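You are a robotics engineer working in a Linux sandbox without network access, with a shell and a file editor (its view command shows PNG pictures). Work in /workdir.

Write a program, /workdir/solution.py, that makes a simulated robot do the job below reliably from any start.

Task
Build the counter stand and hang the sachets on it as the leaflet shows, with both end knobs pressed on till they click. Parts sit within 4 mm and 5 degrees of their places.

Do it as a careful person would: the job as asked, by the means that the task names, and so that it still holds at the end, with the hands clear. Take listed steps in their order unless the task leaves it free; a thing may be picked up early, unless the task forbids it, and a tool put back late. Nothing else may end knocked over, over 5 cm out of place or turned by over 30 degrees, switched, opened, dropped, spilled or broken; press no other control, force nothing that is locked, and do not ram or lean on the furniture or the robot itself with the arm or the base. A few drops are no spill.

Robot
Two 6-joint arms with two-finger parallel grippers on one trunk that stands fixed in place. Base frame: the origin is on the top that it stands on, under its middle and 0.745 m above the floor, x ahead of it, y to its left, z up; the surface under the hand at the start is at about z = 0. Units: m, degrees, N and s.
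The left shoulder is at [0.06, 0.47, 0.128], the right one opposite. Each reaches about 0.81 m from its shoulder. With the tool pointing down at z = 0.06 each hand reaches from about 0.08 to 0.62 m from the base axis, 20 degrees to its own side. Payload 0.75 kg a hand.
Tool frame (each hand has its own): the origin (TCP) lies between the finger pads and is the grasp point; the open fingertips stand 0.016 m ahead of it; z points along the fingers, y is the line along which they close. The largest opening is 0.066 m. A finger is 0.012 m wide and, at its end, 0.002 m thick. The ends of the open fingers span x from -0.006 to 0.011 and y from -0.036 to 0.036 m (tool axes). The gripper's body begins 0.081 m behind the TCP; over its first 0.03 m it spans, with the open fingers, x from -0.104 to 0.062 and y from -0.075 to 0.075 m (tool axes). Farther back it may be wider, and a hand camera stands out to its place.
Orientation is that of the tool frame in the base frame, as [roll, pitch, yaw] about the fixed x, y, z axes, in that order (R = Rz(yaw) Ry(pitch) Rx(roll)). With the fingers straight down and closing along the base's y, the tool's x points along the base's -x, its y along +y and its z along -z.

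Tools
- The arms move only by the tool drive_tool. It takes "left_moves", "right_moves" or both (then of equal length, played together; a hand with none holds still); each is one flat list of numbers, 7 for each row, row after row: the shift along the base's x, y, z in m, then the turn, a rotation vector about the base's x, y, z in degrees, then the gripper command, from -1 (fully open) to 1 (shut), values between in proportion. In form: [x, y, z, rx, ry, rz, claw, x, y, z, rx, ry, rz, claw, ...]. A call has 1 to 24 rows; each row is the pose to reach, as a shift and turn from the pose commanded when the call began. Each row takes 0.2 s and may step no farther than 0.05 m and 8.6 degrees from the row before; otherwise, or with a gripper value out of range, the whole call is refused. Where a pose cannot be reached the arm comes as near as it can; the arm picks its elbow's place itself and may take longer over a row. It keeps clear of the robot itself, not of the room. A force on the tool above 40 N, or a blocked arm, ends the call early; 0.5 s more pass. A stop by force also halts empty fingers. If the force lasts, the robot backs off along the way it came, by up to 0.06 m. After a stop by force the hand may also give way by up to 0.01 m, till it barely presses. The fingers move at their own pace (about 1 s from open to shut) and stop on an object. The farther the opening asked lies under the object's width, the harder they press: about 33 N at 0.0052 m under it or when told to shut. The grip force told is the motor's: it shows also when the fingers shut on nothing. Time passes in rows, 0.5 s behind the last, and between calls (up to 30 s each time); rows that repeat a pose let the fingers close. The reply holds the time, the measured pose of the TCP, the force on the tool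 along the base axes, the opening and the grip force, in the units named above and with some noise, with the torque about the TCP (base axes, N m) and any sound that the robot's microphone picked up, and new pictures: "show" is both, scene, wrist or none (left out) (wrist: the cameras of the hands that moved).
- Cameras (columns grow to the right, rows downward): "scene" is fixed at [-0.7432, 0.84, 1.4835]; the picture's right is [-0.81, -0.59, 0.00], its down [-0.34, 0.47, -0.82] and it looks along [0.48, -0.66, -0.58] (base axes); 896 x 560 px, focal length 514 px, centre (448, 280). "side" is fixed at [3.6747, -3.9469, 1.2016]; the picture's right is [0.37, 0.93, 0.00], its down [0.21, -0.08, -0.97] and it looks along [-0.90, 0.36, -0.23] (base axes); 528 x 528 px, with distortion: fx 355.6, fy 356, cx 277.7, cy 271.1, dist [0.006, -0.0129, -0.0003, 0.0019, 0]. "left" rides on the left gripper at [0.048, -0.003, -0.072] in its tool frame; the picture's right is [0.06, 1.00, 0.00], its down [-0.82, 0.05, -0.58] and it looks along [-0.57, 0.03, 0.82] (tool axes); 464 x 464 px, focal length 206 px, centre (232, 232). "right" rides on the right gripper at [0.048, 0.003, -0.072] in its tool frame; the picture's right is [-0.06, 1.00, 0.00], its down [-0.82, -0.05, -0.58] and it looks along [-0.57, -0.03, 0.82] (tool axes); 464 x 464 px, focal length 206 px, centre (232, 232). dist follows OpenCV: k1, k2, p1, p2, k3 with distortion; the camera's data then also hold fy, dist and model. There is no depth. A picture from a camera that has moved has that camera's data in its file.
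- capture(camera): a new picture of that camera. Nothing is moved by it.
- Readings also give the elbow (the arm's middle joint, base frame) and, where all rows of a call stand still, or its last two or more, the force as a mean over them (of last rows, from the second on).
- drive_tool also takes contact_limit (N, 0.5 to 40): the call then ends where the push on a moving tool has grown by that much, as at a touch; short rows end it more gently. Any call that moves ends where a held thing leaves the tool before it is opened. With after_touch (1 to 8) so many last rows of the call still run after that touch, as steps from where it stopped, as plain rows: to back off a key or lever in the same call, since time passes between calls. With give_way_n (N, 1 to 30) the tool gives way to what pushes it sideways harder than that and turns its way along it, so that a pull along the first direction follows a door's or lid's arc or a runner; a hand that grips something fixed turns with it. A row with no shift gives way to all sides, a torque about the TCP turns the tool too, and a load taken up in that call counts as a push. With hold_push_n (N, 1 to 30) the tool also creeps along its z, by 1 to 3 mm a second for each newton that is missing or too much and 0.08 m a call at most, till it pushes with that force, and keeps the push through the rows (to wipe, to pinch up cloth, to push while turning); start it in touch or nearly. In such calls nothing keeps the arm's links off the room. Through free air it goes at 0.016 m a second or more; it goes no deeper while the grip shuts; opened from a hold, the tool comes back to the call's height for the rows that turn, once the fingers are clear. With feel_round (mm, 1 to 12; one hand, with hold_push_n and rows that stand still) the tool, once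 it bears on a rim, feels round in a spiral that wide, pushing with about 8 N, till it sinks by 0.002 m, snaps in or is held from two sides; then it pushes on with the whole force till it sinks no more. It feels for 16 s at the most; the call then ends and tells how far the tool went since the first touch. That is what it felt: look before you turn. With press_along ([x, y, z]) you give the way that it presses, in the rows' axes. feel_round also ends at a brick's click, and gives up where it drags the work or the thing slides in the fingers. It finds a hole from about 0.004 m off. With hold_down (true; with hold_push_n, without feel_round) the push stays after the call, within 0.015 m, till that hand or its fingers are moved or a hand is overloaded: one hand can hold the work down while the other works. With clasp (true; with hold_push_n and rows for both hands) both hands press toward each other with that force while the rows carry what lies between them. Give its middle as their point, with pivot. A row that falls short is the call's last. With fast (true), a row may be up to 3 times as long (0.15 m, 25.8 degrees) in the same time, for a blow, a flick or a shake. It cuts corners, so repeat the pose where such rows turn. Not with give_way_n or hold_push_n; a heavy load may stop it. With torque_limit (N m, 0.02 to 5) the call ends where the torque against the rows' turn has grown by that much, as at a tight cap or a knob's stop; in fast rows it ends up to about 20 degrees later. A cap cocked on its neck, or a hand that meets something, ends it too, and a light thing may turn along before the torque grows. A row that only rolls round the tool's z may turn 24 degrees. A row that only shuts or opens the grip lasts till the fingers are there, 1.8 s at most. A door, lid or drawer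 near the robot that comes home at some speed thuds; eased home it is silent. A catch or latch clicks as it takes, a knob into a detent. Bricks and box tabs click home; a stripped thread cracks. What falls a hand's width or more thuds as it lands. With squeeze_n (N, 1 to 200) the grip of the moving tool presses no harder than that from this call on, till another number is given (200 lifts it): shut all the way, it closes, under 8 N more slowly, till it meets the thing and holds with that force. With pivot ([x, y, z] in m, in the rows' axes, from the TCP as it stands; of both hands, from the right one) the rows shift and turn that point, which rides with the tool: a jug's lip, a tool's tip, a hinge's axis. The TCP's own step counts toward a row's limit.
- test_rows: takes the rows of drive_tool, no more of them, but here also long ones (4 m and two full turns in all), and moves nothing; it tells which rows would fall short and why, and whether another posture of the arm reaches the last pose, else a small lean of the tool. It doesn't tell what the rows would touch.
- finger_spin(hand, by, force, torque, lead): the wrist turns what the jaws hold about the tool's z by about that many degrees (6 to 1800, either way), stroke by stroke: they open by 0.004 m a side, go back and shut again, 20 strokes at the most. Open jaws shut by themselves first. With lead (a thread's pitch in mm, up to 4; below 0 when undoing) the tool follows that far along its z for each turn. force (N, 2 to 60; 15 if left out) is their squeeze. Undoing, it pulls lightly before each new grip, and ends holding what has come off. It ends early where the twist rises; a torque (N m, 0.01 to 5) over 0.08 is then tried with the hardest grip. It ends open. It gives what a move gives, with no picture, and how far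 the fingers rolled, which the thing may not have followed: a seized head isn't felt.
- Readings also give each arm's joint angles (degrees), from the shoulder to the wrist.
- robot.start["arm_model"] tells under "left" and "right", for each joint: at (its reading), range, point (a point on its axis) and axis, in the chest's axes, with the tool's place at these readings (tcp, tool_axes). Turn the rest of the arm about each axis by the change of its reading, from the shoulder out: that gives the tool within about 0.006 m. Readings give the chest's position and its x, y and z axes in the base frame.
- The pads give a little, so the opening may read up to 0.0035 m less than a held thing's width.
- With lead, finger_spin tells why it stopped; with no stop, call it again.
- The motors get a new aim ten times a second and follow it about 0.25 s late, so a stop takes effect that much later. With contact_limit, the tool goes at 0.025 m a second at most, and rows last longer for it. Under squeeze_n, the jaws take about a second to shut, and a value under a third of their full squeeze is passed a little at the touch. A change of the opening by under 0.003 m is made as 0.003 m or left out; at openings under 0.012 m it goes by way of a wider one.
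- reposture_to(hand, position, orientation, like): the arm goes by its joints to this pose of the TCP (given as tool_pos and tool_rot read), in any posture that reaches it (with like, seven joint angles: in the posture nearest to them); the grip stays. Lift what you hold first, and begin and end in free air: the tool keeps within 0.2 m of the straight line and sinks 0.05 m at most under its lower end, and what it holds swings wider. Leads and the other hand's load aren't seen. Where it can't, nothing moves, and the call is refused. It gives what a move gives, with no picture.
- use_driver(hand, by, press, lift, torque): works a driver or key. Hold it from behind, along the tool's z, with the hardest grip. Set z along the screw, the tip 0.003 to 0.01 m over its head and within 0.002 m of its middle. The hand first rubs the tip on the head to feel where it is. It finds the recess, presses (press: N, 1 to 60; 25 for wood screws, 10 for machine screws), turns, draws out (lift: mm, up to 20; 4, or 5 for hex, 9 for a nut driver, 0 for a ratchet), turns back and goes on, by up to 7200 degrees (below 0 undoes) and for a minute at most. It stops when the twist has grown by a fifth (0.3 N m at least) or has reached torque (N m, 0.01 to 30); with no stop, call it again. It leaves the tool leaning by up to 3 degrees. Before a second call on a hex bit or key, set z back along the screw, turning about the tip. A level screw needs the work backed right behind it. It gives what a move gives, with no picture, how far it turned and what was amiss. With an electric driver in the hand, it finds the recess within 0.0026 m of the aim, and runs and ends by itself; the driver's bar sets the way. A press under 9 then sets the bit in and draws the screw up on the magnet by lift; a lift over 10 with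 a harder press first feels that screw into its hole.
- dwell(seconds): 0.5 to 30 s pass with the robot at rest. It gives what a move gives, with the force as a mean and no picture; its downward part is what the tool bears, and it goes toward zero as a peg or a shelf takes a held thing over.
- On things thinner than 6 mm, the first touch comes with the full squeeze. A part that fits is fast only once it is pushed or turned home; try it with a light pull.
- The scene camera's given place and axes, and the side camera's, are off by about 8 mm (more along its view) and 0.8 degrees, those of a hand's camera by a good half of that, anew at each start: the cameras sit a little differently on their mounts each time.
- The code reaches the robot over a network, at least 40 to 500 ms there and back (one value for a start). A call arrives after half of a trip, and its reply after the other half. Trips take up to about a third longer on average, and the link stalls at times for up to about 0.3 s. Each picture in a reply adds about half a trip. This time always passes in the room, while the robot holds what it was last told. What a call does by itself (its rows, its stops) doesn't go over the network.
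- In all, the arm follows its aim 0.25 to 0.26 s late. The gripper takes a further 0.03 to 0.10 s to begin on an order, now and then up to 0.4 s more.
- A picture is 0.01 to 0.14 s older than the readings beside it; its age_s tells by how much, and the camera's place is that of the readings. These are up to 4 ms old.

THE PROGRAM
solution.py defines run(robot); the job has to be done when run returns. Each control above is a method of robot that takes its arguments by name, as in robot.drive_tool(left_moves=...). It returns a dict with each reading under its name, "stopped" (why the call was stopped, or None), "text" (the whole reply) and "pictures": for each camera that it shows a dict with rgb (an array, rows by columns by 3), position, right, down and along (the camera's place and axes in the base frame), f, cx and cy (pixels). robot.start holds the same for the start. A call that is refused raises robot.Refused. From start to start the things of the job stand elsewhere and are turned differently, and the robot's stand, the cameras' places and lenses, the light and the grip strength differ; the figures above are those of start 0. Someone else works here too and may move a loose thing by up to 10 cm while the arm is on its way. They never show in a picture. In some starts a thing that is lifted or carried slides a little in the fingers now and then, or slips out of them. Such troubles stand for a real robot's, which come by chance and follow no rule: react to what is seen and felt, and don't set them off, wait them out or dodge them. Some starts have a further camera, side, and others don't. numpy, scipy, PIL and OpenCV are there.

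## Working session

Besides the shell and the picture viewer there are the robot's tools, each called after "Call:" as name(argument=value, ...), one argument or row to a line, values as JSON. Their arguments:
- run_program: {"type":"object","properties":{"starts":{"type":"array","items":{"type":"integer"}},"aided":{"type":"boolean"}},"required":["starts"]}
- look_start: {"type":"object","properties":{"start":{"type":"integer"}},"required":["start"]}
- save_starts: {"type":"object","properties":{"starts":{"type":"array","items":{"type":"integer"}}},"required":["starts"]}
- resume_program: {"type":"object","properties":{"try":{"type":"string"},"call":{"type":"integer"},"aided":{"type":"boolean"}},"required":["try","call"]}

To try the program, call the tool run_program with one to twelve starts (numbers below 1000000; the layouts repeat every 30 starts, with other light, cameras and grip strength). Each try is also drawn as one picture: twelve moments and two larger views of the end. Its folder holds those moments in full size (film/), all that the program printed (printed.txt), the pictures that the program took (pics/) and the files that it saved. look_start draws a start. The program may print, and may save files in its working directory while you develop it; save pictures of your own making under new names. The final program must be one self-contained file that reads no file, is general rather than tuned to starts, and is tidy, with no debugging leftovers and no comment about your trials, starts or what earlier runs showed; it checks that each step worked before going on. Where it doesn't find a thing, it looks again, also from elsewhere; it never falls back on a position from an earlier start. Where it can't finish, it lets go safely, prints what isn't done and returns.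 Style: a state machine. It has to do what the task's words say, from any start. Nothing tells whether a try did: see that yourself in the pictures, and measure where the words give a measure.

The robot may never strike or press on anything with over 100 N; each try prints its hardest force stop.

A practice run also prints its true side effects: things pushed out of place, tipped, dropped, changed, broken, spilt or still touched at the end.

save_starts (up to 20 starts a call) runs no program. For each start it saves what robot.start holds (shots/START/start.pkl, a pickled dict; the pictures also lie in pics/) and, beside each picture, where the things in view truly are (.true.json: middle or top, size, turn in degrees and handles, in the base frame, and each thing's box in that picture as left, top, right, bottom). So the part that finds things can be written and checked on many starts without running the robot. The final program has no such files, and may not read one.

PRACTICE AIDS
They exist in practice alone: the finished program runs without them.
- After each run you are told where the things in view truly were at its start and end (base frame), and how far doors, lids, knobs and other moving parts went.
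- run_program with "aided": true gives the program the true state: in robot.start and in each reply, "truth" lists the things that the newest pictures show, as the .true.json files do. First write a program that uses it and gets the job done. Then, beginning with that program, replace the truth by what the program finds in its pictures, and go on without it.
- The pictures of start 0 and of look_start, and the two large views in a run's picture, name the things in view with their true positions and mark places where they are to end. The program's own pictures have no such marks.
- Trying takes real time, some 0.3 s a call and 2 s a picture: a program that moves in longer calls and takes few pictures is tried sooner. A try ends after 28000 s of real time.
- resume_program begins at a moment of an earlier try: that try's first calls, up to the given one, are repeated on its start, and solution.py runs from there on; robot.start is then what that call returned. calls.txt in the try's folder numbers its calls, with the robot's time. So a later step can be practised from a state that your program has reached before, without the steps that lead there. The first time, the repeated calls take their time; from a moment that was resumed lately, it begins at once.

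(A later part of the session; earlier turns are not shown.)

```bash
cd /workdir; cat src/65_plan.py; cat dev/hook.py dev/sh.py dev/dry.py dev/build.sh dev/ed.py dev/lg.sh dev/par.sh
```

```text
# ----------------------------------------------------------------------------
# Planning: which hand takes what by which grasp, and from where to look.
# ----------------------------------------------------------------------------
Carry = namedtuple("Carry", "cost hand thing grasp stance goal place")      # no place: to be parked at the goal
Swing = namedtuple("Swing", "cost y path later hand grasp")     # the pin at y takes the foot along the path
FOOT_PIVOT = np.array([35, 125]) * MM       # the foot turns about this point of the end that is not pulled
STAND_X = 0.27      # where the line of pins is to be, so that both arms reach all of the stand


def other_hand(hand):
    return HANDS[1 - HANDS.index(hand)]


def cheapest(plans):
    return min((plan for plan in plans if plan and plan.cost < np.inf), key=lambda plan: plan.cost, default=None)


def best_ends(room, grasps, poses, shifts):
    """For each grasp, the cost of the best of a thing's poses and that pose; the hand passes the shifts."""
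    if not grasps:
        return np.zeros(0), poses[:0]
    tools = poses[None] @ np.array([grasp.G for grasp in grasps])[:, None]
    backs = np.einsum("pij,gj->gpi", poses[:, :3, :3], np.array([grasp.back for grasp in grasps]))
    ways = np.stack([shifted(tools, 0 * backs + shift) for shift in (np.zeros(3), *shifts(backs))], 2)
    costs = room.costs(ways, grasps[0].opening)
    return costs.min(1), poses[costs.argmin(1)]


class Planner:
    def __init__(self, bench):
        self.bench, self.arms = bench, bench.rig.arms

    def pick_ends(self, room, shape, T):
        return best_ends(room, grasps_of(shape, T), stances(shape, T), lambda back: (HOVER / 2 * EZ, (HOVER + 0.005) * EZ))

    def put_ends(self, room, grasps, shape, goal, ready):
        return best_ends(room, grasps, stances(shape, goal), lambda back: (ready / 2, ready, HOVER / 2 * back, HOVER * back))

    @staticmethod
    def joined(hand, thing, grasps, picks, puts, place):
        costs = picks[0] + puts[0] + [grasp.cost for grasp in grasps]
        if len(costs):
            k = costs.argmin()
            return Carry(costs[k], hand, thing, grasps[k], picks[1][k], puts[1][k], place)

    def place_ends(self, room, grasps, place):
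        seat = place.seat()
        return self.put_ends(room, grasps, place.shape, seat, seat[:3, :3] @ place.ready)

    def direct(self, thing, place):
        """The best way to take a thing straight to its place."""
        if thing.shape is SACHET and not thing.upright:
            return None
        grasps, plans = grasps_of(thing.shape, thing.T), []
        for hand in HANDS:
            room = self.bench.room(hand, without=[thing])
            picks = self.pick_ends(room, thing.shape, thing.T)
            if np.isfinite(picks[0]).any():
                plans.append(self.joined(hand, thing, grasps, picks, self.place_ends(room, grasps, place), place))
        return cheapest(plans)

    def parking_poses(self, thing, tilt, keep_out, near):
        """For free spots on the bench top, the best first, the poses in which a thing can rest there."""
        bench, shape = self.bench, thing.shape
        taken = covered([other for other in bench.known() if other is not thing]) | ~bench.where | keep_out
        clear = ndimage.distance_transform_edt(np.pad(~taken, 1))[1:-1, 1:-1] * CELL
        worth = 1 + 8 * np.minimum(clear, 0.06) - norm(SPOTS - near[:2]) - 3 * np.maximum(SPOTS[..., 0] - 0.42, 0)
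        yaws = np.arange(0, 360 / shape.symmetry if shape.symmetry else 1, 45) if tilt == 0 else np.arange(0, 360, 45)
        spots = SPOTS[clear > 0.026]
        for i in peaks(worth[clear > 0.026], spots, 40, 0.035):
            poses = [flat_pose(*spots[i], 0, yaw * DEG) @ resting(shape, tilt) for yaw in yaws]
            yield [T for T in poses if on_map(clear, apply(T, shape.cloud[::4])).min() > 0.014]

    def parking(self, thing, place=None, keep_out=False):
        """The best way to stand a thing where it can be taken again; failing that, to lay it where it can be stood up."""
        shape = thing.shape
        rooms = {hand: self.bench.room(hand, without=[thing]) for hand in HANDS}
        holder = next((arm for arm in self.arms.values() if arm.held is thing), None)
        if holder:
            grasps, picks = [holder.grasp._replace(G=inv(holder.grip))], {holder.hand: (np.zeros(1), thing.T[None])}
        else:
            grasps = grasps_of(shape, thing.T)
            picks = {hand: self.pick_ends(rooms[hand], shape, thing.T) for hand in HANDS}
        picks = {hand: ends for hand, ends in picks.items() if np.isfinite(ends[0]).any()}
        near = place.seat()[:3, 3] - 0.15 * EX if place else thing.middle
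        for tilt in RESTS[shape] if grasps and grasps[0].lying else [0]:
            later = grasps_of(shape, resting(shape, tilt))
            if tilt:
                onward = dict.fromkeys(HANDS, np.array([0 if grasp.G[2, 2] < -0.6 else np.inf for grasp in later]))
            else:
                onward = {hand: np.array([grasp.cost for grasp in later])
                          + (self.place_ends(rooms[hand], later, place)[0] if place else 0) for hand in HANDS}
            takers, plans = [hand for hand in HANDS if np.isfinite(onward[hand]).any()], []
            for rank, goals in enumerate(self.parking_poses(thing, tilt, keep_out, near) if picks and takers else []):
                for goal in goals:
                    first = cheapest(self.joined(hand, thing, grasps, picks[hand],
                                                 self.put_ends(rooms[hand], grasps, shape, goal, HOVER * EZ), None) for hand in picks)
                    if first:
                        then = min((self.pick_ends(rooms[hand], shape, goal)[0] + onward[hand]).min() for hand in takers)
                        plans.append(first._replace(cost=first.cost + then + 0.1 * rank))
                if cheapest(plans) and 0.1 * rank + 1.5 > cheapest(plans).cost:
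                    break
            if cheapest(plans):
                return cheapest(plans)
        return None

    def next_carry(self, places, vacant):
        """The next carry toward filling the vacant places of one step, the farthest reach first."""
        loose = [thing for thing in self.bench.loose(places) if not thing.lost]

        def candidates(place):
            twin = [p for p in places if p is not place and p.thing is None and (p.shape, p.colour) == (place.shape, place.colour)]
            things = [thing for thing in loose if (thing.shape, thing.colour) == (place.shape, place.colour)]
            here, there = [apply(places[0].thing.T, (0, p.y, 0))[1] for p in (place, (twin or [place])[0])]
            return sorted(things, key=lambda thing: (thing.middle[1] - here) ** 2 - 1.01 * bool(twin) * (thing.middle[1] - there) ** 2)

        def reach(place):
            return min([norm(place.seat()[:3, 3] - SHOULDER["left" if thing.middle[1] > 0 else "right"])
                        for thing in candidates(place)[:1]], default=0)

        for place in sorted(vacant, key=reach, reverse=True):
            for thing in candidates(place):
                carry = self.direct(thing, place)
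                if not carry or carry.cost > 4:
                    relay = self.parking(thing, place)
                    carry = cheapest([carry, relay and relay._replace(cost=relay.cost + 2 + 3 * thing.parked)])
                if carry:
                    return carry
        for thing in candidates(vacant[0]):
            carry = self.clearing(thing.cloud(), [other for other in loose if other is not thing], covered([thing], 0.08))
            if carry:
                return carry
        raise Trouble("no way was found to do %s" % vacant[0])

    def clearing(self, points, things, keep_out):
        """A carry that takes the nearest of the things away from the points."""
        tree = cKDTree(points)
        for distance, _, thing in sorted((tree.query(thing.cloud()[::5])[0].min(), k, thing) for k, thing in enumerate(things)):
            carry = distance < 0.08 and self.parking(thing, keep_out=keep_out)
            if carry:
                return carry
        return None

    def walks(self, foot, count=12000):
        """Ways to walk the foot to its place, swinging one pin after the other: the best for each way to begin."""
        bench, rng, yaw = self.bench, np.random.default_rng(0), yaw_of(foot.T[:3, 0])
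        turn = wrap(math.pi - yaw)
        stops = rng.uniform(min(0, turn) - 0.5, max(0, turn) + 0.5, (count, 5))
        stops[np.arange(5) >= rng.integers(0, 5, (count, 1))] = turn
        swings = np.diff(stops, prepend=0)
        sides = np.repeat(rng.choice((-1, 1), (count, 1)) * (-1) ** np.arange(5), 6, 1)
        ahead = np.exp(1j * (yaw + np.cumsum(np.repeat(swings / 6, 6, 1), 1)))
        origins = complex(*foot.T[:2, 3]) - np.cumsum(
            (FOOT_PIVOT[0] - 1j * sides * FOOT_PIVOT[1]) * np.diff(ahead, prepend=np.exp(1j * yaw)), 1)

        def nearest(taken, points):
            free = (ndimage.distance_transform_edt(~taken) - ndimage.distance_transform_edt(taken)) * CELL
            return on_map(free, np.stack([points.real, points.imag, 0 * points.real], -1))

        walls = (covered([thing for thing in bench.things if thing.shape is TRAY]) | ~bench.where
                 | covered([thing for thing in bench.present() if thing.upright and thing is not foot], 0.008))
        tall = covered([thing for thing in bench.present() if thing.cloud()[:, 2].max() > 0.05]) | ROBOT_FEET
        pins = origins + 1j * sides * PIN_Y * ahead
        reach = np.min([np.abs(pins - complex(*shoulder[:2])) for shoulder in SHOULDER.values()], 0)
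        rim = np.min([nearest(walls, origins + complex(x, y) * ahead) for x, y, _ in
                      box(FOOT.corners[:, 0].min() + np.array([0, 0.12]), np.linspace(-0.13, 0.13, 7), [0])], 0)
        strains = (40 * np.maximum(0.012 - rim, 0) + 6 * np.maximum(0.06 - nearest(tall, pins), 0)
                   + 12 * np.maximum(reach - 0.6, 0)) * np.repeat(swings != 0, 6, 1)
        costs = (np.sum(np.abs(swings) + 0.7 * (swings != 0), 1) + strains.sum(1)
                 + 1200 * (origins[:, -1].real - STAND_X) ** 2 + 8 * np.abs(origins[:, -1].imag) + 9 * (np.abs(swings[:, 0]) < 6 * DEG))
        walks = []
        for side, way in itertools.product((-1, 1), (-1, 1)):
            k = np.argmin(costs + 99 * ((sides[:, 0] != side) | (swings[:, 0] * way < 0)))
            angles = np.linspace(0, swings[k, 0], int(abs(swings[k, 0]) / (5 * DEG)) + 2)
            pivot = apply(foot.T, (FOOT_PIVOT[0], -sides[k, 0] * FOOT_PIVOT[1], 0))
            path = np.array([turned(flat_pose(*foot.T[:2, 3], 0, yaw), axis_rot(2, a), pivot) for a in angles])
            later = [flat_pose(p.real, p.imag, 0, np.angle(h)) for p, h in zip(origins[k], ahead[k])]
            walks.append(Swing(costs[k], sides[k, 0] * PIN_Y, path, later, None, None))
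        return sorted(walks, key=lambda walk: walk.cost)

    def swing(self, foot, walk):
        """The hand and the grasp on the pin, its pads square to the pull, for as much of a walk's first swing as can be."""
        grasps = [grasp._replace(G=shifted(grasp.G, walk.y * EY)) for grasp in STANDING_GRASPS[FOOT]]
        tools = walk.path[None] @ np.array([grasp.G for grasp in grasps])[:, None]
        left = np.linspace(1, 0, len(walk.path))
        plans = []
        for hand, arm in self.arms.items():
            room = self.bench.room(hand, without=[foot])
            low, high = (room.costs(shifted(tools, rise * EZ)[:, :, None], grasps[0].opening, 0.025, 7 * MM) for rise in (0, HOVER))
            low[:, 1:][~(np.abs(np.diff(arm.model.rough_joints(tools), axis=1)).max(-1) < 30 * DEG)] = np.inf
            costs = np.maximum(np.maximum.accumulate(low, 1), np.maximum(high, high[:, :1]))
            costs = 0.3 * (costs + [[grasp.cost + 4 * grasp.G[1, 1] ** 2] for grasp in grasps]) + (left > 0) + 2 * left
            costs[:, :min(3, len(left) - 1)] = np.inf
            k, end = np.unravel_index(costs.argmin(), costs.shape)
            plans.append(walk._replace(cost=walk.cost + costs[k, end], path=walk.path[:end + 1], hand=hand, grasp=grasps[k]))
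        return cheapest(plans)

    def vantage(self, hand, points, room, screens=(), unlike=(), distance=0.17, pitch=30 * DEG):
        """Joints from which the hand's camera sees the points, from another side than the `unlike` directions."""
        arm, target = self.arms[hand], points.mean(0)
        far, down, around, roll = (a.ravel() for a in np.meshgrid(
            distance * np.array([0.85, 1.05, 1.3, 1.6]), np.radians([12, 25, 38, 52, 68]),
            np.arange(24) * 15 * DEG, np.arange(8) * 45 * DEG))
        axes = axis_rot(2, around) @ axis_rot(1, math.pi / 2 + down) @ axis_rot(2, roll)
        sights, R = axes[..., 2], axes @ axis_rot(1, 14 * DEG)
        eyes = target - far[:, None] * sights
        q = arm.model.rough_joints(pose(eyes - R @ arm.model.mount()[:3, 3], R))
        cost = (strain(q) + 3 * np.log(far / distance) ** 2 + 4 * (far - distance) + 2 * (down - pitch) ** 2
                + 0.12 * np.nan_to_num(np.abs(q - arm.q)).sum(1))
        for sight in unlike:
            cost = cost + 2 * (sights @ sight) ** 4
        order = [k for k in np.argsort(cost)[:400] if cost[k] < np.inf]
        gaps = room.gaps(q[order], arm.opening) if order else []
        plans = [(cost[k] + 3 * pierced(eyes[k], points, list(screens), 0.9).mean() + 30 * max(0.035 - gap_, 0), k)
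                 for k, gap_ in zip(order, gaps) if gap_ > 0.018][:120]
        return [q[k] for _, k in sorted(plans)[:4]]
# dev only: logging, overlay shots, checkpoints
import pickle as _pk, time as _tm, traceback as _tb, builtins as _bi
_S = dict(calls=0, t=0.0, shots=0, t0=_tm.time(), views=[])
def _fmt(a):
    if isinstance(a, (list, np.ndarray)) and len(a) and not isinstance(np.ravel(a)[0], str): return '[' + ' '.join('%.1f' % x for x in np.ravel(a)) + ']'
    if isinstance(a, (float, np.floating)): return '%.2f' % a
    return str(a)
def LOG(*a):
    with open('log.txt', 'a') as f: f.write('%d %.0f ' % (_S['calls'], _S['t']) + ' '.join(map(_fmt, a)) + '\n')
def print(*a): LOG('PRINT', *a); _bi.print(_S['calls'], *[str(x)[:150] for x in a])
class _P(_pk.Pickler):
    def persistent_id(s, o):
        if isinstance(o, Shape): return ('shape', o.kind)
        if isinstance(o, type) and globals().get(o.__name__) is o and o.__module__ == Shape.__module__: return ('cls', o.__name__)
        if isinstance(o, _Rec): return ('robot', 0)
class _U(_pk.Unpickler):
    def persistent_load(s, p):
        if p[0] == 'shape': return globals()[p[1].upper()]
        return globals()[p[1]] if p[0] == 'cls' else _S.get('robot')
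def SHOT(job, views, target):
    _S['shots'] += 1; os.makedirs('s', exist_ok=True)
    with open('s/%d.pkl' % _S['calls'], 'wb') as f:
        _P(f).dump(dict(views=views, target=np.array(target), things=job.bench.things, carry=job.carry, grips={h: (a.grip, a.held) for h, a in job.arms.items()}))
class _Rec:
    def __init__(s, robot): s._r = robot; s.Refused = robot.Refused; s.start = robot.start
    def __getattr__(s, n):
        def f(**k):
            r = getattr(s._r, n)(**k); _S['calls'] += 1; _S['t'] = r.get('time', _S['t'])
            extra = [l for l in r['text'].split('\n') if not l.startswith(('time', 'left', 'right', 'chest'))] if n != 'capture' else []
            extra = [l for l in extra if 'stops so far' not in l]
            if _S.get('forces') and n != 'capture': LOG('F', *[x for h in HANDS for x in (h[0], np.array(r[h + '_contact_force']), r[h + '_width'] / MM)])
            if extra: LOG('REPLY', n, *extra)
            _S['reply'] = r
            return r
        return f
def _wrap(name):
    f = getattr(Job, name)
    def g(self):
        if name not in ('choose', 'clear_way') or True:
            os.makedirs('c', exist_ok=True)
            if name != 'survey' and not os.path.exists('c/%d.pkl' % _S['calls']):
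                with open('c/%d.pkl' % _S['calls'], 'wb') as o: _P(o).dump((self, name, _S['calls']))
        c = self.carry
        LOG('==', name, *((c.hand, c.thing, c.place or c.goal[:2, 3] / MM, 'lean', round(angle(c.grasp.G[:3, 2], -EZ) / DEG), 'cost', c.cost) if name == 'pick' else ()))
        return f(self)
    setattr(Job, name, g)
for _n in STATES: _wrap(_n)
_learn = Arm.learn
def _l(self, goal):
    with open('err.txt', 'a') as f: f.write('%d %s %s\n' % (_S['calls'], self.hand, ' '.join('%.3f' % x for x in np.r_[self.way, (goal - self.q) / DEG, self.trim[[0, 2]].ravel() / DEG, goal / DEG, (fk(self.hand, self.q) - fk(self.hand, goal))[:3, 3] / MM])))
    _learn(self, goal)
Arm.learn = _l
def run(robot):
    robot = _S['robot'] = _Rec(robot)
    try:
        if RESUME and robot.start['time'] > 0:
            job, name, _S['calls'] = _U(open(RESUME, 'rb')).load(); job.troubles = 0
            job.run(getattr(job, name))
        else:
            job = Job(robot); job.run(job.survey)
    except Exception:
        LOG('CRASH', _tb.format_exc()); _bi.print('CRASH', _tb.format_exc()[-300:])
    LOG('END real', _tm.time() - _S['t0'], 'cpu', _tm.process_time())
# python dev/sh.py RUN CALL... [-z half-size] [-n no overlay]: overlay shots -> v/a.png
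exec(open('/workdir/dev/u.py').read())
class _U(pickle.Unpickler):
    def persistent_load(s,p):
        if p[0]=='shape': return globals()[p[1].upper()]
        return globals()[p[1]] if p[0]=='cls' else None
def rundir(r):
    if '_start' not in r: r=r.replace('_','_start')
    return glob.glob('/workdir/runs/*'+r)[-1]
def shot(r,c): return _U(open(f'{rundir(r)}/s/{c}.pkl','rb')).load()
def ckpt(r,c): return _U(open(f'{rundir(r)}/c/{c}.pkl','rb')).load()
def crop(v,things,around,size,px=380,others=None):
    c,z=v.project(np.array(around)); r=min(size*v.f/max(z,.03),232) if size else 232
    c=np.clip(c,r,463-r); s=px/(2*r); M=np.array([[s,0,px/2-s*c[0]],[0,s,px/2-s*c[1]]])
    im=cv2.warpAffine(np.uint8(255*np.clip(v.rgb*v.gain/255,0,1)**.75),M,(px,px),flags=cv2.INTER_CUBIC)
    for t in things:
        o=outline(t,t.T,v,in_front(v,t,t.T,things if others is None else others),400)
        if o is None: continue
        for p in v.project(o[0])[0]@M[:,:2].T+M[:,2]: cv2.circle(im,tuple(np.int32(np.round(p*8))),5,(0,255,255),-1,cv2.LINE_AA,3)
    return im
if __name__=='__main__' and sys.argv[0].endswith('sh.py'):
    A=sys.argv[1:]; size=None; plain='-n' in A; A=[a for a in A if a!='-n']
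    if '-z' in A: i=A.index('-z'); size=float(A[i+1]); del A[i:i+2]
    ims=[];lab=[]
    for a in A:
        if '_' in a: r=a; continue
        D=shot(r,a)
        for v in D['views']: ims.append(crop(v,[] if plain else [t for t in solids(D['things']) if not t.lost],D['target'],size)); lab.append(a+v.hand[0])
    tile(ims,min(4,len(ims)),labels=lab)
# kinematic dry run of the planner on cached layouts:  python dev/dry.py [-v] S...
exec(open('/workdir/dev/u.py').read())
VERB='-v' in sys.argv
def fake_job(s):
    m,V,th,D=detected(s)
    class R: start=pickle.load(open('/workdir/shots/0/start.pkl','rb')); Refused=KeyError
    job=Job(R); b=job.bench
    for h,a in job.arms.items(): a.model=m[h]; a.q=survey_joints(h,*SURVEY[-1]); a.adrift=False
    b.things=th; b.where=D['where']; b.fixtures=fixtures(b.where,D['points'][D['err']<.6]); job.rows=0
    def play(commands,**k): job.rows+=len(next(iter(commands.values())))+4
    def follow(rows,free=True,**k):
        play(rows)
        for h,r in rows.items(): job.arms[h].q=r[-1]; job.arms[h].width=job.arms[h].opening if not job.arms[h].held else job.arms[h].width
    job.rig.follow=follow
    return job,V
def lean(T): return angle(T[:3,2],-EZ)/DEG
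def dry(s):
    job,V=fake_job(s); state=job.choose; out=[]; t0=time.time(); rig=job.rig; n=0
    try:
      while state!=job.inspect:
        n+=1
        if '-f' in sys.argv and job.places[0].thing: break
        if n>90: raise Trouble('endless')
        if state==job.walk:
            foot=job.foot(); p=job.swing; job.swings+=1
            job.approach(p.hand,shifted(p.path[0]@p.grasp.G,HOVER*EZ),p.path[0]@p.grasp.G,.031)
            foot.T=p.path[-1]; job.arms[p.hand].q=job.arms[p.hand].model.joints(shifted(foot.T@p.grasp.G,HOVER*EZ))
            out.append('slide%s(%.1f %d,%d,%d)'%(p.hand[0],p.cost,*foot.T[:2,3]/MM,yaw_of(-foot.T[:3,0])/DEG)); state=job.choose
        elif state==job.pick:
            c=job.carry; a=job.arms[c.hand]; g=c.grasp
            out.append('%s%s%s%s:%.1f'%(c.hand[0].upper(),c.thing.shape.kind[0],'' if c.thing.upright else '_','' if c.place else '>(%d,%d)'%tuple(c.goal[:2,3]*100),c.cost))
            if VERB: print(c.thing,c.place,c.hand,'lean',round(lean(g.G)),'cost %.1f'%c.cost,'%.0fs'%(time.time()-t0))
            job.approach(c.hand,shifted(c.stance@g.G,HOVER*EZ),c.stance@g.G,g.opening)
            a.held,a.grasp,a.grip,a.width=c.thing,g,inv(g.G),g.width; a.opening=0
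            if c.place:
                job.sense=lambda **k:None; job.bring()
                if not job.watched: out[-1]+='!W'
                c.place.thing=c.thing
            else: job.approach(c.hand,shifted(c.goal,HOVER*EZ)@g.G,c.goal@g.G,0); c.thing.parked+=1
            c.thing.T=c.goal; a.held=None; a.width=a.opening=g.opening
            a.q=a.model.joints(shifted(c.goal@g.G,HOVER*c.goal[:3,:3]@g.back)); state=job.choose
        else: state=state()
      job.inspect()
    except Trouble as t: out.append('## '+str(t))
    short=[o for o in out if VERB or '>' in o or '#' in o or '!' in o or 'slide' in o or float(o.split(':')[1])>3.5]
    print(s,'n%d %ds cpu%d'%(len(out),job.rows*.2,time.time()-t0),*short,flush=True)
    return job,V
if "-k" in sys.argv: Planner.foot_path=lambda self,foot: np.array([flat_pose(*foot.T[:2,3],0,yaw_of(foot.T[:3,0]))]*2)
if __name__=="__main__":
    for s in [int(a) for a in sys.argv[1:] if a[0]!="-"]: dry(s)
#!/bin/sh
# sh dev/build.sh dev [checkpoint [exp.py]] : src + hook -> solution.py ;  sh dev/build.sh : final
cd /workdir
if [ -n "$1" ]; then
  { echo "import os"; echo "os.environ['OPENBLAS_NUM_THREADS']='1'"; for f in src/*.py $3; do cat $f; echo; echo; done
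    echo "RESUME='$2'"; echo "STATES=[n for n in 'survey choose search clear_way walk pick park bring engage lower press release inspect recover finish'.split() if hasattr(Job,n)]"; cat dev/hook.py; } > solution.py
else
  python - <<'P'
import glob
t='\n\n\n'.join(open(f).read().strip('\n') for f in sorted(glob.glob('src/*.py')))+'\n'
open('solution.py','w').write(''.join(l for l in t.splitlines(True) if not l.rstrip().endswith('#dev')))
P
fi
python -m py_compile solution.py && wc -l solution.py
def sub(f,a,b,n=1):
    import glob
    f=glob.glob('/workdir/src/%s_*.py'%f)[0] if str(f).isdigit() else '/workdir/'+f
    t=open(f).read(); assert t.count(a)==n,(f,a[:60],t.count(a)); open(f,'w').write(t.replace(a,b))
def between(f,a,z,b):
    "replace from a up to (not including) z"
    import glob
    f=glob.glob('/workdir/src/%s_*.py'%f)[0] if str(f).isdigit() else '/workdir/'+f
    t=open(f).read(); assert t.count(a)==1,(f,a,t.count(a)); i=t.index(a); j=t.index(z,i+len(a)) if z else len(t); open(f,'w').write(t[:i]+b+t[j:])
#!/bin/sh
# sh dev/lg.sh RUN S [from call] : short log
awk -v f=${3:-0} '$1>=f || $1+0==0 && f==0' /workdir/runs/$1_start$2/log.txt | grep -v "find\| sight\|== choose\|== clear\|  saw\|fused\|  aligned\|== bring\|== engage\|== lower\|== park\|== walk" | cut -c1-${4:-170} | awk '{ if ($3=="poised"||$3=="entry"||$3=="home"||$3=="left"||$3=="grip") {c=$1; $1="";$2=""; printf "%s%s;", ($3=="poised"?"":" "c), $0} else printf "\n%s", $0 } END {print ""}' | sed 's/  */ /g; s/poised/p/g'
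#!/bin/sh
# sh dev/par.sh "flags" S... : dry runs on two cores
cd /workdir; f="$1"; shift
echo "$@" | tr ' ' '\n' | timeout 575 xargs -P2 -n2 python dev/dry.py $f 2>&1 | sort -n -s | cut -c1-260
```

```bash
cd /workdir; cat src/55_detect.py; sed -n 1,110p src/20_calib.py
```

```text
# ----------------------------------------------------------------------------
# Finding things.  The views vote on the paint of each cell above the bench;
# shapes are tried on the votes, and the likely ones are fitted to the edges.
# ----------------------------------------------------------------------------
CELL, LEVEL, PAD = 4 * MM, 7 * MM, 64
GRID_LOW, GRID_SIZE = np.array([-0.06, -0.72, 0.003]), np.array([186, 361, 22])
VOTED = ("red", "orange", "yellow", "green", "blue", "purple", "black", "grey", "chrome", "white", "wood")
KIT = ((TRAY, "white", 2), (FOOT, "grey", 1), (RAIL, "red", 2), (HEADER, "yellow", 1),
       (SACHET, "orange", 2), (SACHET, "green", 2), (SACHET, "blue", 2), (SACHET, "purple", 2),
       (POST, "black", 2), (POST, "chrome", 2), (KNOB, "gold", 2))
RESTS = {TRAY: [0], FOOT: [0], RAIL: [0], HEADER: [0, 100], SACHET: [0, 91], POST: [0, 90], KNOB: [0, 90]}   # tilts


def solids(things):
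    return [thing for thing in things if thing.shape is not TRAY]


def clear_pixels(view, known=()):
    """Where the picture shows something below the camera that is neither a hand nor a known thing."""
    height, width = view.rgb.shape[:2]
    rays = view.rays(np.mgrid[0:width:8, 0:height:8].T.reshape(-1, 2) + 3.5)
    clear = (rays[:, 2] < -0.15) & ~hidden(view, view.eye + rays)
    clear = cv2.erode(clear.astype(np.uint8).reshape(math.ceil(height / 8), -1), np.ones((2, 2), np.uint8))
    clear = np.ascontiguousarray(np.kron(clear, np.ones((8, 8), np.uint8))[:height, :width])
    for thing in solids(known):
        for piece in thing.shape.pieces:
            pixels, depth = view.project(apply(thing.T, piece))
            if depth.min() > 0.02:
                hull = cv2.convexHull(np.rint(pixels).astype(np.int32))
                cv2.polylines(cv2.fillConvexPoly(clear, hull, 0), [hull], True, 0, 3)
    return clear


def cell_of(points):
    return np.rint((points - GRID_LOW) / (CELL, CELL, LEVEL)).astype(int)


def flattened(view, image, z, fine=1, flags=cv2.INTER_NEAREST):
    """An image of the view, laid on the grid's plane at height z, with `fine` pixels to a cell."""
    K = np.array([[view.f, 0, view.centre[0]], [0, view.f, view.centre[1]], [0, 0, 1]]) @ view.R.T
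    H = K @ np.column_stack([CELL / fine * EY, CELL / fine * EX, np.r_[GRID_LOW[:2], z] - view.eye])
    return cv2.warpPerspective(image, H, tuple(fine * GRID_SIZE[1::-1]), flags=flags | cv2.WARP_INVERSE_MAP)


SPOTS = GRID_LOW[:2] + CELL * np.moveaxis(np.indices(GRID_SIZE[:2]), 0, -1)       # x and y of each column
ROBOT_FEET = (norm(SPOTS) < 0.05) | (norm(np.abs(SPOTS) - SHOULDER["left"][:2]) < 0.1) | (SPOTS[..., 0] < 0.02)


class Votes:
    """For each cell, the share of the views that see each paint there."""

    def __init__(self, views, known=()):
        self.views, self.clear = views, [clear_pixels(view, known) for view in views]
        tally = np.zeros((GRID_SIZE[2], GRID_SIZE[0], GRID_SIZE[1], 3), np.int32)      # a byte for each paint
        for view, clear in zip(views, self.clear):
            hsv = to_hsv(view.rgb * (view.gain / 255))
            marks = np.dstack([4 * likeness(paint, hsv) + 0.5 for paint in VOTED] + [np.full(hsv.shape[:2], 4)])
            marks = np.ascontiguousarray(marks.astype(np.uint8) * clear[..., None]).view(np.int32)
            for level, z in enumerate(GRID_LOW[2] + LEVEL * np.arange(GRID_SIZE[2])):
                if z < view.eye[2] - 0.02:
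                    tally[level] += flattened(view, marks, z)
        self.tally = tally.view(np.uint8).transpose(1, 2, 0, 3)

    def share(self, paint):
        paint = "yellow" if paint == "gold" else paint
        return self.tally[..., VOTED.index(paint)] / (self.tally[..., -1] + np.float32(3))

    @functools.lru_cache(4)
    def rings(self, z, radius):
        """For each column, how well a level ring around it lies on the edges."""
        lines, count = 0, 1.0
        for view, clear in zip(self.views, self.clear):
            image = flattened(view, np.log(view.rgb * view.gain + 60), z, 2, cv2.INTER_LINEAR)
            seen = cv2.erode(flattened(view, clear, z, 2), np.ones((3, 3), np.uint8)) * (z < view.eye[2] - 0.05)
            slope = cv2.Sobel(image, -1, 1, 0) + 1j * cv2.Sobel(image, -1, 0, 1)
            lines, count = lines + seen * np.sum(slope ** 2, 2) / (np.sum(np.abs(slope) ** 2, 2) + 0.4), count + seen
        around = (np.arange(-12, 13) + 1j * np.arange(-12, 13)[:, None]) * CELL / 2
        kernel = np.exp(-((np.abs(around) - radius) / (2 * MM)) ** 2 + 2j * np.angle(around))
        score = sum(cv2.filter2D(part(lines / count), -1, part(kernel)) for part in (np.real, np.imag))
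        return ndimage.maximum_filter(score, 2)[::2, ::2] / np.abs(kernel).sum()


def resting(shape, tilt):
    """The shape's pose when it lies tilted so on z = 0, with its middle over the origin."""
    T = pose(R=axis_rot(1, tilt * DEG))
    lowest = 0 if tilt == 0 else apply(T, shape.corners)[:, 2].min()
    return shifted(T, -np.r_[apply(T, shape.middle)[:2], lowest])


@functools.lru_cache(None)
def template(shape, tilt):
    """Points on a resting shape's paint, and points of free air around it."""
    T, draw = resting(shape, tilt), np.random.default_rng(0)
    painted = shape.depth(shape.cloud)[:len(shape.painted_planes)].min(0) < 0.5 * MM
    inner = apply(T, shape.cloud[painted])
    inner = inner[inner[:, 2] > min(5 * MM, inner[:, 2].mean())]
    count = round(60 + 12000 * shape.radius ** 2)
    around = inner[draw.integers(len(inner), size=60 * count)] + draw.normal(size=(60 * count, 3)) * (0.012, 0.012, 0.004)
    around = around[around[:, 2] < inner[:, 2].max() + (6 * MM if shape.radius < 0.1 else 0)]
    around = around[(cKDTree(apply(T, shape.cloud)).query(around)[0] > 7 * MM) & (around[:, 2] > 0)
                    & (shape.depth(apply(inv(T), around)).min(0) > 0)]
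    return inner[draw.choice(len(inner), count)], around[:count]


def peaks(scores, spots, most, apart):
    """Indices of the highest scores that lie well apart."""
    scores, found = scores.copy(), []
    while len(found) < most and len(scores) and scores.max() > 0.06:
        found.append(scores.argmax())
        scores[norm(spots - spots[found[-1]]) < apart] = 0
    return found


def proposals(votes, shape, colour, tilt, where, ground, most):
    """The likeliest poses of a thing that rests with a tilt."""
    if shape is POST and tilt == 0:
        scores = np.maximum(*(votes.rings(base + POST_SHOULDER - MM, 15 * MM) for base in (0, TRAY_TOP)))[where]
        return [pose(np.r_[SPOTS[where][i], ground[where][i]]) for i in peaks(scores, SPOTS[where], most, 0.025)]
    share = votes.share(colour)
    if colour == "white":
        share = share - 0.5 * votes.share("wood")
    if colour == "chrome":
        share = share + votes.share("white") * (cv2.dilate(ground, disc(0.012)) == 0)[..., None]
    share = np.pad(share, ((PAD, PAD), (PAD, PAD), (0, 4)))
    steps, flat = np.array(share.strides) // share.itemsize, share.ravel()
    stride = 3 if shape is TRAY else 2 if shape.radius > 0.1 else 1
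    inner, around = template(shape, tilt)
    level = cell_of(np.median(inner, 0))[2]
    near = ndimage.maximum_filter(share[PAD:-PAD, PAD:-PAD, level:level + 2].max(2), 11 if shape is RAIL else 3) * where
    cells = np.argwhere(near[::stride, ::stride] > 0.25) * stride
    cells = cells[np.argsort(-near[tuple(cells.T)])[:5000]]
    spots, bases = SPOTS[tuple(cells.T)], ground[tuple(cells.T)]
    origin = (cells + PAD) @ steps[:2] + np.rint(bases / LEVEL).astype(int)
    turns = 1 if tilt == 0 and shape.symmetry == ROUND else 60 if stride > 1 else 24
    yaws = np.arange(turns // (2 if tilt == 0 and shape.symmetry == 2 else 1)) * 2 * math.pi / turns

    def mean(points, yaw):
        offsets = cell_of(points @ axis_rot(2, yaw).T + GRID_LOW * (1, 1, 0)) @ steps
        return flat[origin[:, None] + offsets].mean(1)

    scores = np.array([mean(inner, yaw) - 0.8 * mean(around, yaw) for yaw in yaws])
    return [flat_pose(*spots[i], bases[i], yaws[scores[:, i].argmax()]) @ resting(shape, tilt)
            for i in peaks(scores.max(0), spots, most, 0.25 if shape is TRAY else min(0.4 * shape.radius + 0.01, 0.03))]


def best_views(thing, views, most=7):
    """The views that show the thing largest, from as many sides as can be."""
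    points = apply(thing.T, thing.shape.cloud[::len(thing.shape.cloud) // 24])
    sights = np.array([thing.middle - view.eye for view in views])
    worth = np.array([np.mean(view.inside(*view.project(points), 6) & ~hidden(view, points)) for view in views])
    worth, chosen = worth / np.maximum(norm(sights), 0.15), []
    while len(chosen) < most and worth.max() > 0.3:
        chosen.append(worth.argmax())
        worth = worth * (1 - 0.5 * np.maximum(unit(sights) @ unit(sights[chosen[-1]]), 0) ** 16)
        worth[chosen] = 0
    return [views[i] for i in chosen]


def end_for_end(shape, T):
    """The pose with the paint in the same place, but turned half round."""
    paint = np.vstack(shape.pieces[:len(shape.painted_planes)])
    return turned(T, axis_rot(2, math.pi), apply(T, (paint.min(0) + paint.max(0)) / 2))


def overlap(a, b):
    """The share of the smaller thing that lies within the other."""
    a, b = sorted((a, b), key=lambda thing: thing.shape.radius)
    if norm(a.middle - b.middle) > a.shape.radius + b.shape.radius:
        return 0.0
    return np.mean(b.shape.depth(apply(inv(b.T) @ a.T, a.shape.cloud[::5])).min(0) < 2 * MM)


def loose_freedom(shape, reach=1.0):
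    tilt = (1.0 if shape.radius > 0.1 else 4.0) * DEG
    return freedom(4 * MM * reach, 3 * MM, tilt, reach * min(4 * MM / shape.radius, 15 * DEG))


def ground_map(things):
    return TRAY_TOP * covered([thing for thing in things if thing.shape is TRAY])


def on_map(grid, points):
    cells = np.clip(cell_of(points)[..., :2], 0, GRID_SIZE[:2] - 1)
    return grid[cells[..., 0], cells[..., 1]]


def plausible(thing, where, ground):
    """Whether the thing lies on the bench, neither sunk into it nor afloat."""
    cloud = thing.cloud()[::3]
    height = np.percentile(cloud[:, 2] - on_map(ground, cloud), 2)
    return on_map(where, cloud).mean() > 0.8 and -6 * MM < height < 16 * MM


def detect(votes, shape, colour, count, known, where):
    """Up to `count` things of a kind besides the known ones, each with a score."""
    ground, solid = ground_map(known), solids(known)
    ground *= shape is not TRAY
    tried, vacant = [], where & ~covered([thing for thing in solid if thing.shape in (RAIL, HEADER, POST)])
    vacant &= cv2.erode(where.astype(np.uint8), disc(0.024 if shape is POST else 0.008)) > 0
    for tilt, base in itertools.product(RESTS[shape], np.unique(ground)):
        most = count + {POST: 5, SACHET: 2, TRAY: 0}.get(shape, 1)
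        for T in proposals(votes, shape, colour, tilt, vacant & (ground == base), ground, most):
            thing = Thing(shape, colour, T)
            if any(overlap(thing, other) > 0.4 for other in solid):
                continue
            views = best_views(thing, votes.views)
            turns, free = 6 if shape is SACHET and tilt == 0 else 1, loose_freedom(shape)
            fits = [fit(thing, T @ flat_pose(0, 0, 0, math.pi * k / turns), views, free, solid) for k in range(turns)]
            best = max(fits, key=lambda f: f.score)
            again = [best.T] if tilt == 0 and shape.symmetry != 1 else [best.T, end_for_end(shape, best.T)]
            best = max([best] + [fit(thing, T, views, loose_freedom(shape), solid) for T in again], key=lambda f: f.score)
            thing.T = best.T
            if plausible(thing, where, ground):
                match = paint_match(thing, best.T, views, solid)
                thing.dbg = (best.score, match)  #dev
                tried.append((best.score * best.count / (best.count + 15) * min(1, match / (0.27 if shape is SACHET else 0.5)) ** 2, thing))
    found = []
    for score, thing in sorted(tried, key=lambda t: -t[0]):
        if len(found) < count and all(overlap(thing, other) < 0.25 for other in [*solid, *(f[1] for f in found)]):
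            found.append((score, thing))
    return found


def edge_terms(things, views, known):
    """What the things' outlines say about the arm parameters, with the things' own poses left free."""
    size = len(ArmModel.SIGMA)
    H, g = np.zeros((2 * size, 2 * size)), np.zeros(2 * size)
    jacobians = np.zeros((len(views), 6, 2 * size))
    for jacobian, view in zip(jacobians, views):
        at = HANDS.index(view.hand) * size
        jacobian[:, at:at + size] = camera_jacobian(view)
    eyes, steps = np.array([view.eye for view in views]), []
    for thing in things:
        trace = Trace(thing, thing.T, views, known, 6, most=60)
        if trace.count < 20:
            continue
        weight, miss = trace.match(np.zeros(6), 2.0)
        weight *= 0.25 / (1 + (miss / 1.2) ** 2)
        across, turning = trace.J[:, :3], trace.J[:, 3:]
        by_camera = -np.hstack([across, turning + np.cross(trace.about - eyes[trace.owner], across)])
        A = np.hstack([(by_camera[:, None] @ jacobians[trace.owner])[:, 0], trace.J])
        base = thing.T[2, 3] - TRAY_TOP * (thing.T[2, 3] > TRAY_TOP / 2 and thing.shape not in (TRAY, FOOT))
        level = thing.shape in (TRAY, FOOT, RAIL) and thing.T[2, 2] > math.cos(1.5 * DEG)
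        off = np.r_[0, 0, base, np.cross(EZ, thing.T[:3, 2])] * level
        prior = np.r_[0.02, 0.02, [0.4 * MM, 0.1 * DEG, 0.1 * DEG] if level else [0.02, 0.2, 0.2], 0.2] ** -2.0
        full, slope = A.T * weight @ A, -A.T @ (weight * miss)
        own, mixed = np.linalg.inv(full[-6:, -6:] + np.diag(prior)), full[:-6, -6:]
        own_slope = slope[-6:] + prior * off
        H += full[:-6, :-6] - mixed @ own @ mixed.T
        g += slope[:-6] - mixed @ own @ own_slope
        steps.append((thing, trace.about, -own @ own_slope, -own @ mixed.T))
    return (H, g), steps


def refine(bundle, things, rounds):
    """Fits the arm models to the features and to the things' outlines together."""
    def parameters():
        return np.concatenate([bundle.models[hand].params for hand in HANDS])

    for _ in range(rounds):
        extra, steps = edge_terms(things, bundle.views, things)
        before = parameters()
        bundle.step(0.7, extra)
        for thing, about, own, by_arms in steps:
            thing.T = nudged(thing.T, own + by_arms @ (parameters() - before), about)


def disc(radius):
    size = 2 * round(radius / CELL) + 1
    return cv2.getStructuringElement(cv2.MORPH_ELLIPSE, (size, size))


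def covered(things, margin=0.0):
    """Which columns lie under or within `margin` of the things."""
    mask = np.zeros(GRID_SIZE[:2], np.uint8)
    for thing in things:
        corners = (apply(thing.T, thing.shape.corners)[:, :2] - GRID_LOW[:2]) / CELL
        cv2.fillConvexPoly(mask, cv2.convexHull(np.rint(corners[:, ::-1]).astype(np.int32)), 1)
    return cv2.dilate(mask, disc(margin)) > 0


def worktop(votes, things):
    """The columns over the bench top and the trays, where loose things can be."""
    bare = (votes.share("wood")[..., 0] > 0.4) | covered(things, CELL) | ROBOT_FEET
    bare = cv2.morphologyEx(bare.astype(np.uint8), cv2.MORPH_OPEN, disc(0.008))
    labels = ndimage.label(cv2.morphologyEx(bare, cv2.MORPH_CLOSE, disc(0.07)))[0]
    return (labels == np.bincount(labels[labels > 0]).argmax()) & ~ROBOT_FEET
# ----------------------------------------------------------------------------
# Calibration.  The readings are off by joint offsets, a tilt of each arm's
# base and the camera's seat; a bundle adjustment on the hand pictures finds them.
# ----------------------------------------------------------------------------
class ArmModel:
    """Turns read poses into true ones and back."""
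    OFFSET, TILT, SHIFT, CAM_SHIFT, CAM_TURN, FLEX = (
        slice(0, 6), slice(6, 8), slice(8, 11), slice(11, 14), slice(14, 17), slice(17, 20))
    SIGMA = np.r_[[2 * DEG] * 6, [0.5 * DEG] * 2, [0.7 * MM] * 3, [4 * MM] * 3, [0.3 * DEG] * 3,
                  [0.05 * DEG, 0.1 * DEG, 0.2 * DEG]]

    def __init__(self, hand, nominal_mount):
        self.hand = hand
        self.nominal_mount = nominal_mount
        self.params = np.zeros(len(self.SIGMA))

    def base(self, params):
        R = rot([*params[self.TILT], 0])
        return shifted(turned(np.eye(4), R, SHOULDER[self.hand]), params[self.SHIFT])

    def mount(self, params=None):
        params = self.params if params is None else params
        return pose(self.nominal_mount[:3, 3] + params[self.CAM_SHIFT],
                    rot(params[self.CAM_TURN]) @ self.nominal_mount[:3, :3])

    def offsets(self, q, params):
        flex = np.zeros(6)
        flex[[1, 2, 4]] = params[self.FLEX]
        return params[self.OFFSET] + flex * gravity_torque(self.hand, q)

    def tool(self, q, params=None):
        """True tool pose at read joints q."""
        params = self.params if params is None else params
        return self.base(params) @ fk(self.hand, q + self.offsets(q, params))

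    def limbs(self, q):
        """True elbow, wrist and tool pose at read joints q."""
        elbow, wrist, _, tool = chain(self.hand, q + self.params[self.OFFSET])
        base = self.base(self.params)
        return apply(base, elbow), apply(base, wrist), base @ tool

    def rough_joints(self, T):
        """Read joints for true tool pose(s), leaving out the flex."""
        return ik(self.hand, inv(self.base(self.params)) @ T) - self.params[self.OFFSET]

    def joints(self, T):
        q = self.rough_joints(T)
        return q + self.params[self.OFFSET] - self.offsets(q, self.params)


class View:
    """One picture from a hand camera with the arm's state when it was taken."""

    def __init__(self, model, picture, width):
        self.model, self.hand, self.width = model, model.hand, width
        self.rgb = np.ascontiguousarray(picture["rgb"])
        self.f = float(picture["f"])
        self.centre = np.array([picture["cx"], picture["cy"]]) - 0.5
        self.read = read_camera(picture)
        self.gain = np.ones(3, np.float32)
        self.screens = []
        self.place()

    def place(self):
        self.q = ik(self.hand, self.read @ inv(self.model.nominal_mount))
        self.tool = self.model.tool(self.q)
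        self.set_camera(self.tool @ self.model.mount())

    def set_camera(self, T):
        self.T, self.eye, self.R = T, T[:3, 3], T[:3, :3]

    def carry(self, move):
        """Moves the view as a whole."""
        self.tool = move @ self.tool
        self.set_camera(move @ self.T)

    def project(self, points):
        """Pixels and depths of base-frame points."""
        c = (points - self.eye) @ self.R
        return c[..., :2] / np.maximum(c[..., 2:], 5 * MM) * self.f + self.centre, c[..., 2]

    def rays(self, pixels):
        n = (np.asarray(pixels, float) - self.centre) / self.f
        return unit(np.concatenate([n, np.ones(n.shape[:-1] + (1,))], -1) @ self.R.T)

    def on_plane(self, pixels, z):
        d = self.rays(pixels)
        return self.eye + d * ((z - self.eye[2]) / np.minimum(d[..., 2], -1e-3))[..., None]

    def colours(self, pixels):
        """Balanced colours (0..1) at a two-dimensional array of pixels."""
        samples = cv2.remap(self.rgb, pixels.astype(np.float32), None, cv2.INTER_LINEAR, borderMode=cv2.BORDER_REPLICATE)
        return samples * (self.gain / 255)

    def inside(self, pixels, depth, border=2):
        h, w = self.rgb.shape[:2]
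        u, v = pixels[..., 0], pixels[..., 1]
        return (depth > 0.01) & (u >= border) & (v >= border) & (u <= w - 1 - border) & (v <= h - 1 - border)


def steady_dark(views):
    """Per pixel, how bright it gets over the views: only the fingers stay dark."""
    return np.percentile([v.rgb.max(2) for v in views], 80, axis=0).astype(np.float32)


def feature_tracks(views):
    """SIFT tracks as (view index, track index, pixel) per observation."""
    sift = cv2.SIFT_create(900, contrastThreshold=0.012, enable_precise_upscale=True)
    fingers = {h: cv2.dilate((steady_dark([v for v in views if v.hand == h]) < 75).astype(np.uint8),
                             np.ones((9, 9), np.uint8)) for h in HANDS}
```

```bash
cd /workdir; python dev/sh.py 019_1 233 019_9 288 ; tail -8 runs/019_start1/log.txt; tail -8 runs/019_start9/log.txt; grep -A1 "sachet" runs/019_start1/log.txt | grep sight | head -30
```

```text
223 413 == choose
223 413 == pick right blue sachet step 4, blue sachet lean 0 cost 1.10
225 419 sight blue sachet 0.28 59 0.62 [-2.9 -4.4 -1.7] 1.97
227 421 sight blue sachet 0.30 68 0.47 [0.2 -1.1 -0.8] 2.49
231 428 grip 1.70 3.00 [0.0 -0.1 -0.6]
233 430 sight blue sachet 0.15 44 0.27 [-3.2 2.5 -2.1] 3.08
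233 430 PRINT Trouble: the blue sachet is not seen in the hand
233 430 END real 522.66 cpu 60.65
279 424 == choose
279 424 == pick left orange sachet step 4, orange sachet lean 0 cost 1.16
282 431 sight orange sachet 0.38 68 0.52 [0.3 3.5 0.4] 2.86
284 434 sight orange sachet 0.42 64 0.63 [-0.2 1.7 0.5] 4.02
286 437 grip 1.90 3.00 [0.5 -0.3 0.4]
288 439 sight orange sachet 0.15 19 0.38 [1.5 -0.4 0.3] 2.36
288 439 PRINT Trouble: the orange sachet is not seen in the hand
288 439 END real 584.24 cpu 61.29
30 115 sight green sachet 0.92 78 0.37 [-0.0 0.7 0.4] 91.29
32 118 sight green sachet 0.93 79 0.37 [-0.0 0.1 0.1] 91.20
36 125 sight green sachet 0.59 51 0.46 [2.5 -0.7 0.2] 91.30
40 139 sight green sachet 0.60 52 0.46 [-0.3 0.1 0.1] 0.61
45 148 sight green sachet 0.81 78 0.43 [0.9 -3.5 0.4] 0.49
188 367 sight green sachet 0.37 62 0.65 [0.9 -1.9 -2.0] 1.99
190 369 sight green sachet 0.44 55 0.63 [0.3 -1.1 -3.9] 5.00
194 375 sight green sachet 0.27 16 0.53 [-0.7 0.3 0.1] 5.68
225 419 sight blue sachet 0.28 59 0.62 [-2.9 -4.4 -1.7] 1.97
227 421 sight blue sachet 0.30 68 0.47 [0.2 -1.1 -0.8] 2.49
233 430 sight blue sachet 0.15 44 0.27 [-3.2 2.5 -2.1] 3.08
```

View /workdir/v/a.png

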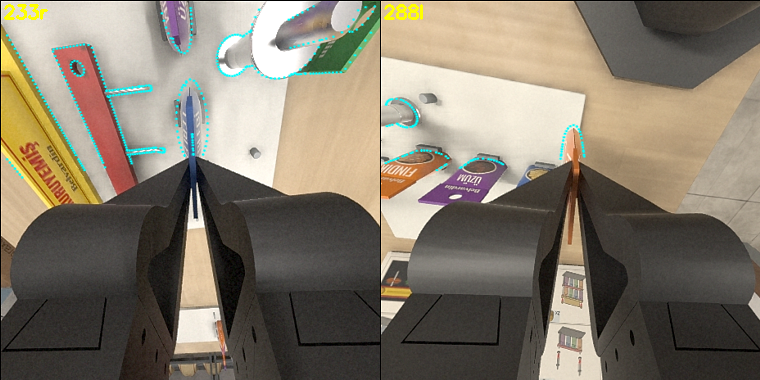

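```bash
cd /workdir; python dev/sh.py 019_1 225 227 233 190 019_9 282 284 288 -z 0.05; grep "sachet" runs/019_start9/log.txt | grep "sight\|saw\|pick" | head -60
```

```text
208 326 == pick right green sachet step 4, green sachet lean 0 cost 1.06
211 333 sight green sachet 0.30 63 0.43 [-3.3 -3.5 -1.2] 1.80
213 336 sight green sachet 0.27 65 0.65 [3.2 -1.3 -0.2] 4.33
220 345 sight green sachet 0.25 41 0.34 [-2.1 4.0 -0.6] 3.71
227 365   saw r green sachet 0.24 37 [0.1 -0.3 0.5]
227 365   saw l green sachet 0.67 36 [6.2 0.8 2.4]
229 365   saw r green sachet 0.17 38 [-2.1 1.0 -1.1]
229 365   saw l green sachet 0.69 37 [2.1 -0.0 -1.1]
232 368   saw r green sachet 0.04 45 [0.0 -0.0 0.0]
232 368   saw l green sachet 0.72 40 [0.4 0.8 -1.0]
235 369   saw r green sachet 0.03 46 [0.0 0.0 0.0]
235 369   saw l green sachet 0.71 39 [0.4 0.7 -0.7]
238 371   saw r green sachet 0.03 47 [0.0 0.0 0.0]
238 371   saw l green sachet 0.75 38 [0.3 0.9 -0.5]
241 373   saw r green sachet 0.05 45 [0.0 -0.0 0.0]
241 373   saw l green sachet 0.81 41 [-0.2 0.8 -0.5]
244 377   saw r green sachet 0.11 46 [0.1 0.0 0.0]
244 377   saw l green sachet 0.77 48 [0.3 0.7 0.2]
248 381   saw r green sachet 0.39 60 [-1.8 -1.2 -1.2]
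248 381   saw l green sachet 0.68 75 [-2.1 -0.6 -1.8]
248 381 == pick right blue sachet step 4, blue sachet lean 0 cost 1.13
251 388 sight blue sachet 0.33 67 0.53 [3.8 -0.6 0.0] 3.62
253 390 sight blue sachet 0.27 70 0.39 [1.3 -2.2 -1.7] 4.34
258 397 sight blue sachet 0.32 52 0.31 [-2.1 1.7 -0.7] 1.62
264 411   saw r blue sachet 0.32 50 [0.1 -0.4 -0.3]
264 411   saw l blue sachet 0.60 51 [3.9 -2.2 5.4]
266 411   saw r blue sachet 0.29 48 [-0.5 -0.5 -0.2]
266 411   saw l blue sachet 0.58 51 [2.7 -0.5 0.6]
269 414   saw r blue sachet 0.28 42 [-0.0 -0.1 -0.0]
269 414   saw l blue sachet 0.62 50 [1.8 0.2 0.0]
272 416   saw r blue sachet 0.25 39 [-0.0 -0.1 -0.0]
272 416   saw l blue sachet 0.73 52 [1.3 0.1 -0.3]
275 420   saw r blue sachet 0.29 37 [-0.1 -0.0 -0.0]
275 420   saw l blue sachet 0.57 50 [1.6 0.1 0.6]
279 424   saw r blue sachet 0.39 61 [0.6 -1.4 -1.1]
279 424   saw l blue sachet 0.71 76 [1.3 -1.6 -2.4]
279 424 == pick left orange sachet step 4, orange sachet lean 0 cost 1.16
282 431 sight orange sachet 0.38 68 0.52 [0.3 3.5 0.4] 2.86
284 434 sight orange sachet 0.42 64 0.63 [-0.2 1.7 0.5] 4.02
288 439 sight orange sachet 0.15 19 0.38 [1.5 -0.4 0.3] 2.36
```

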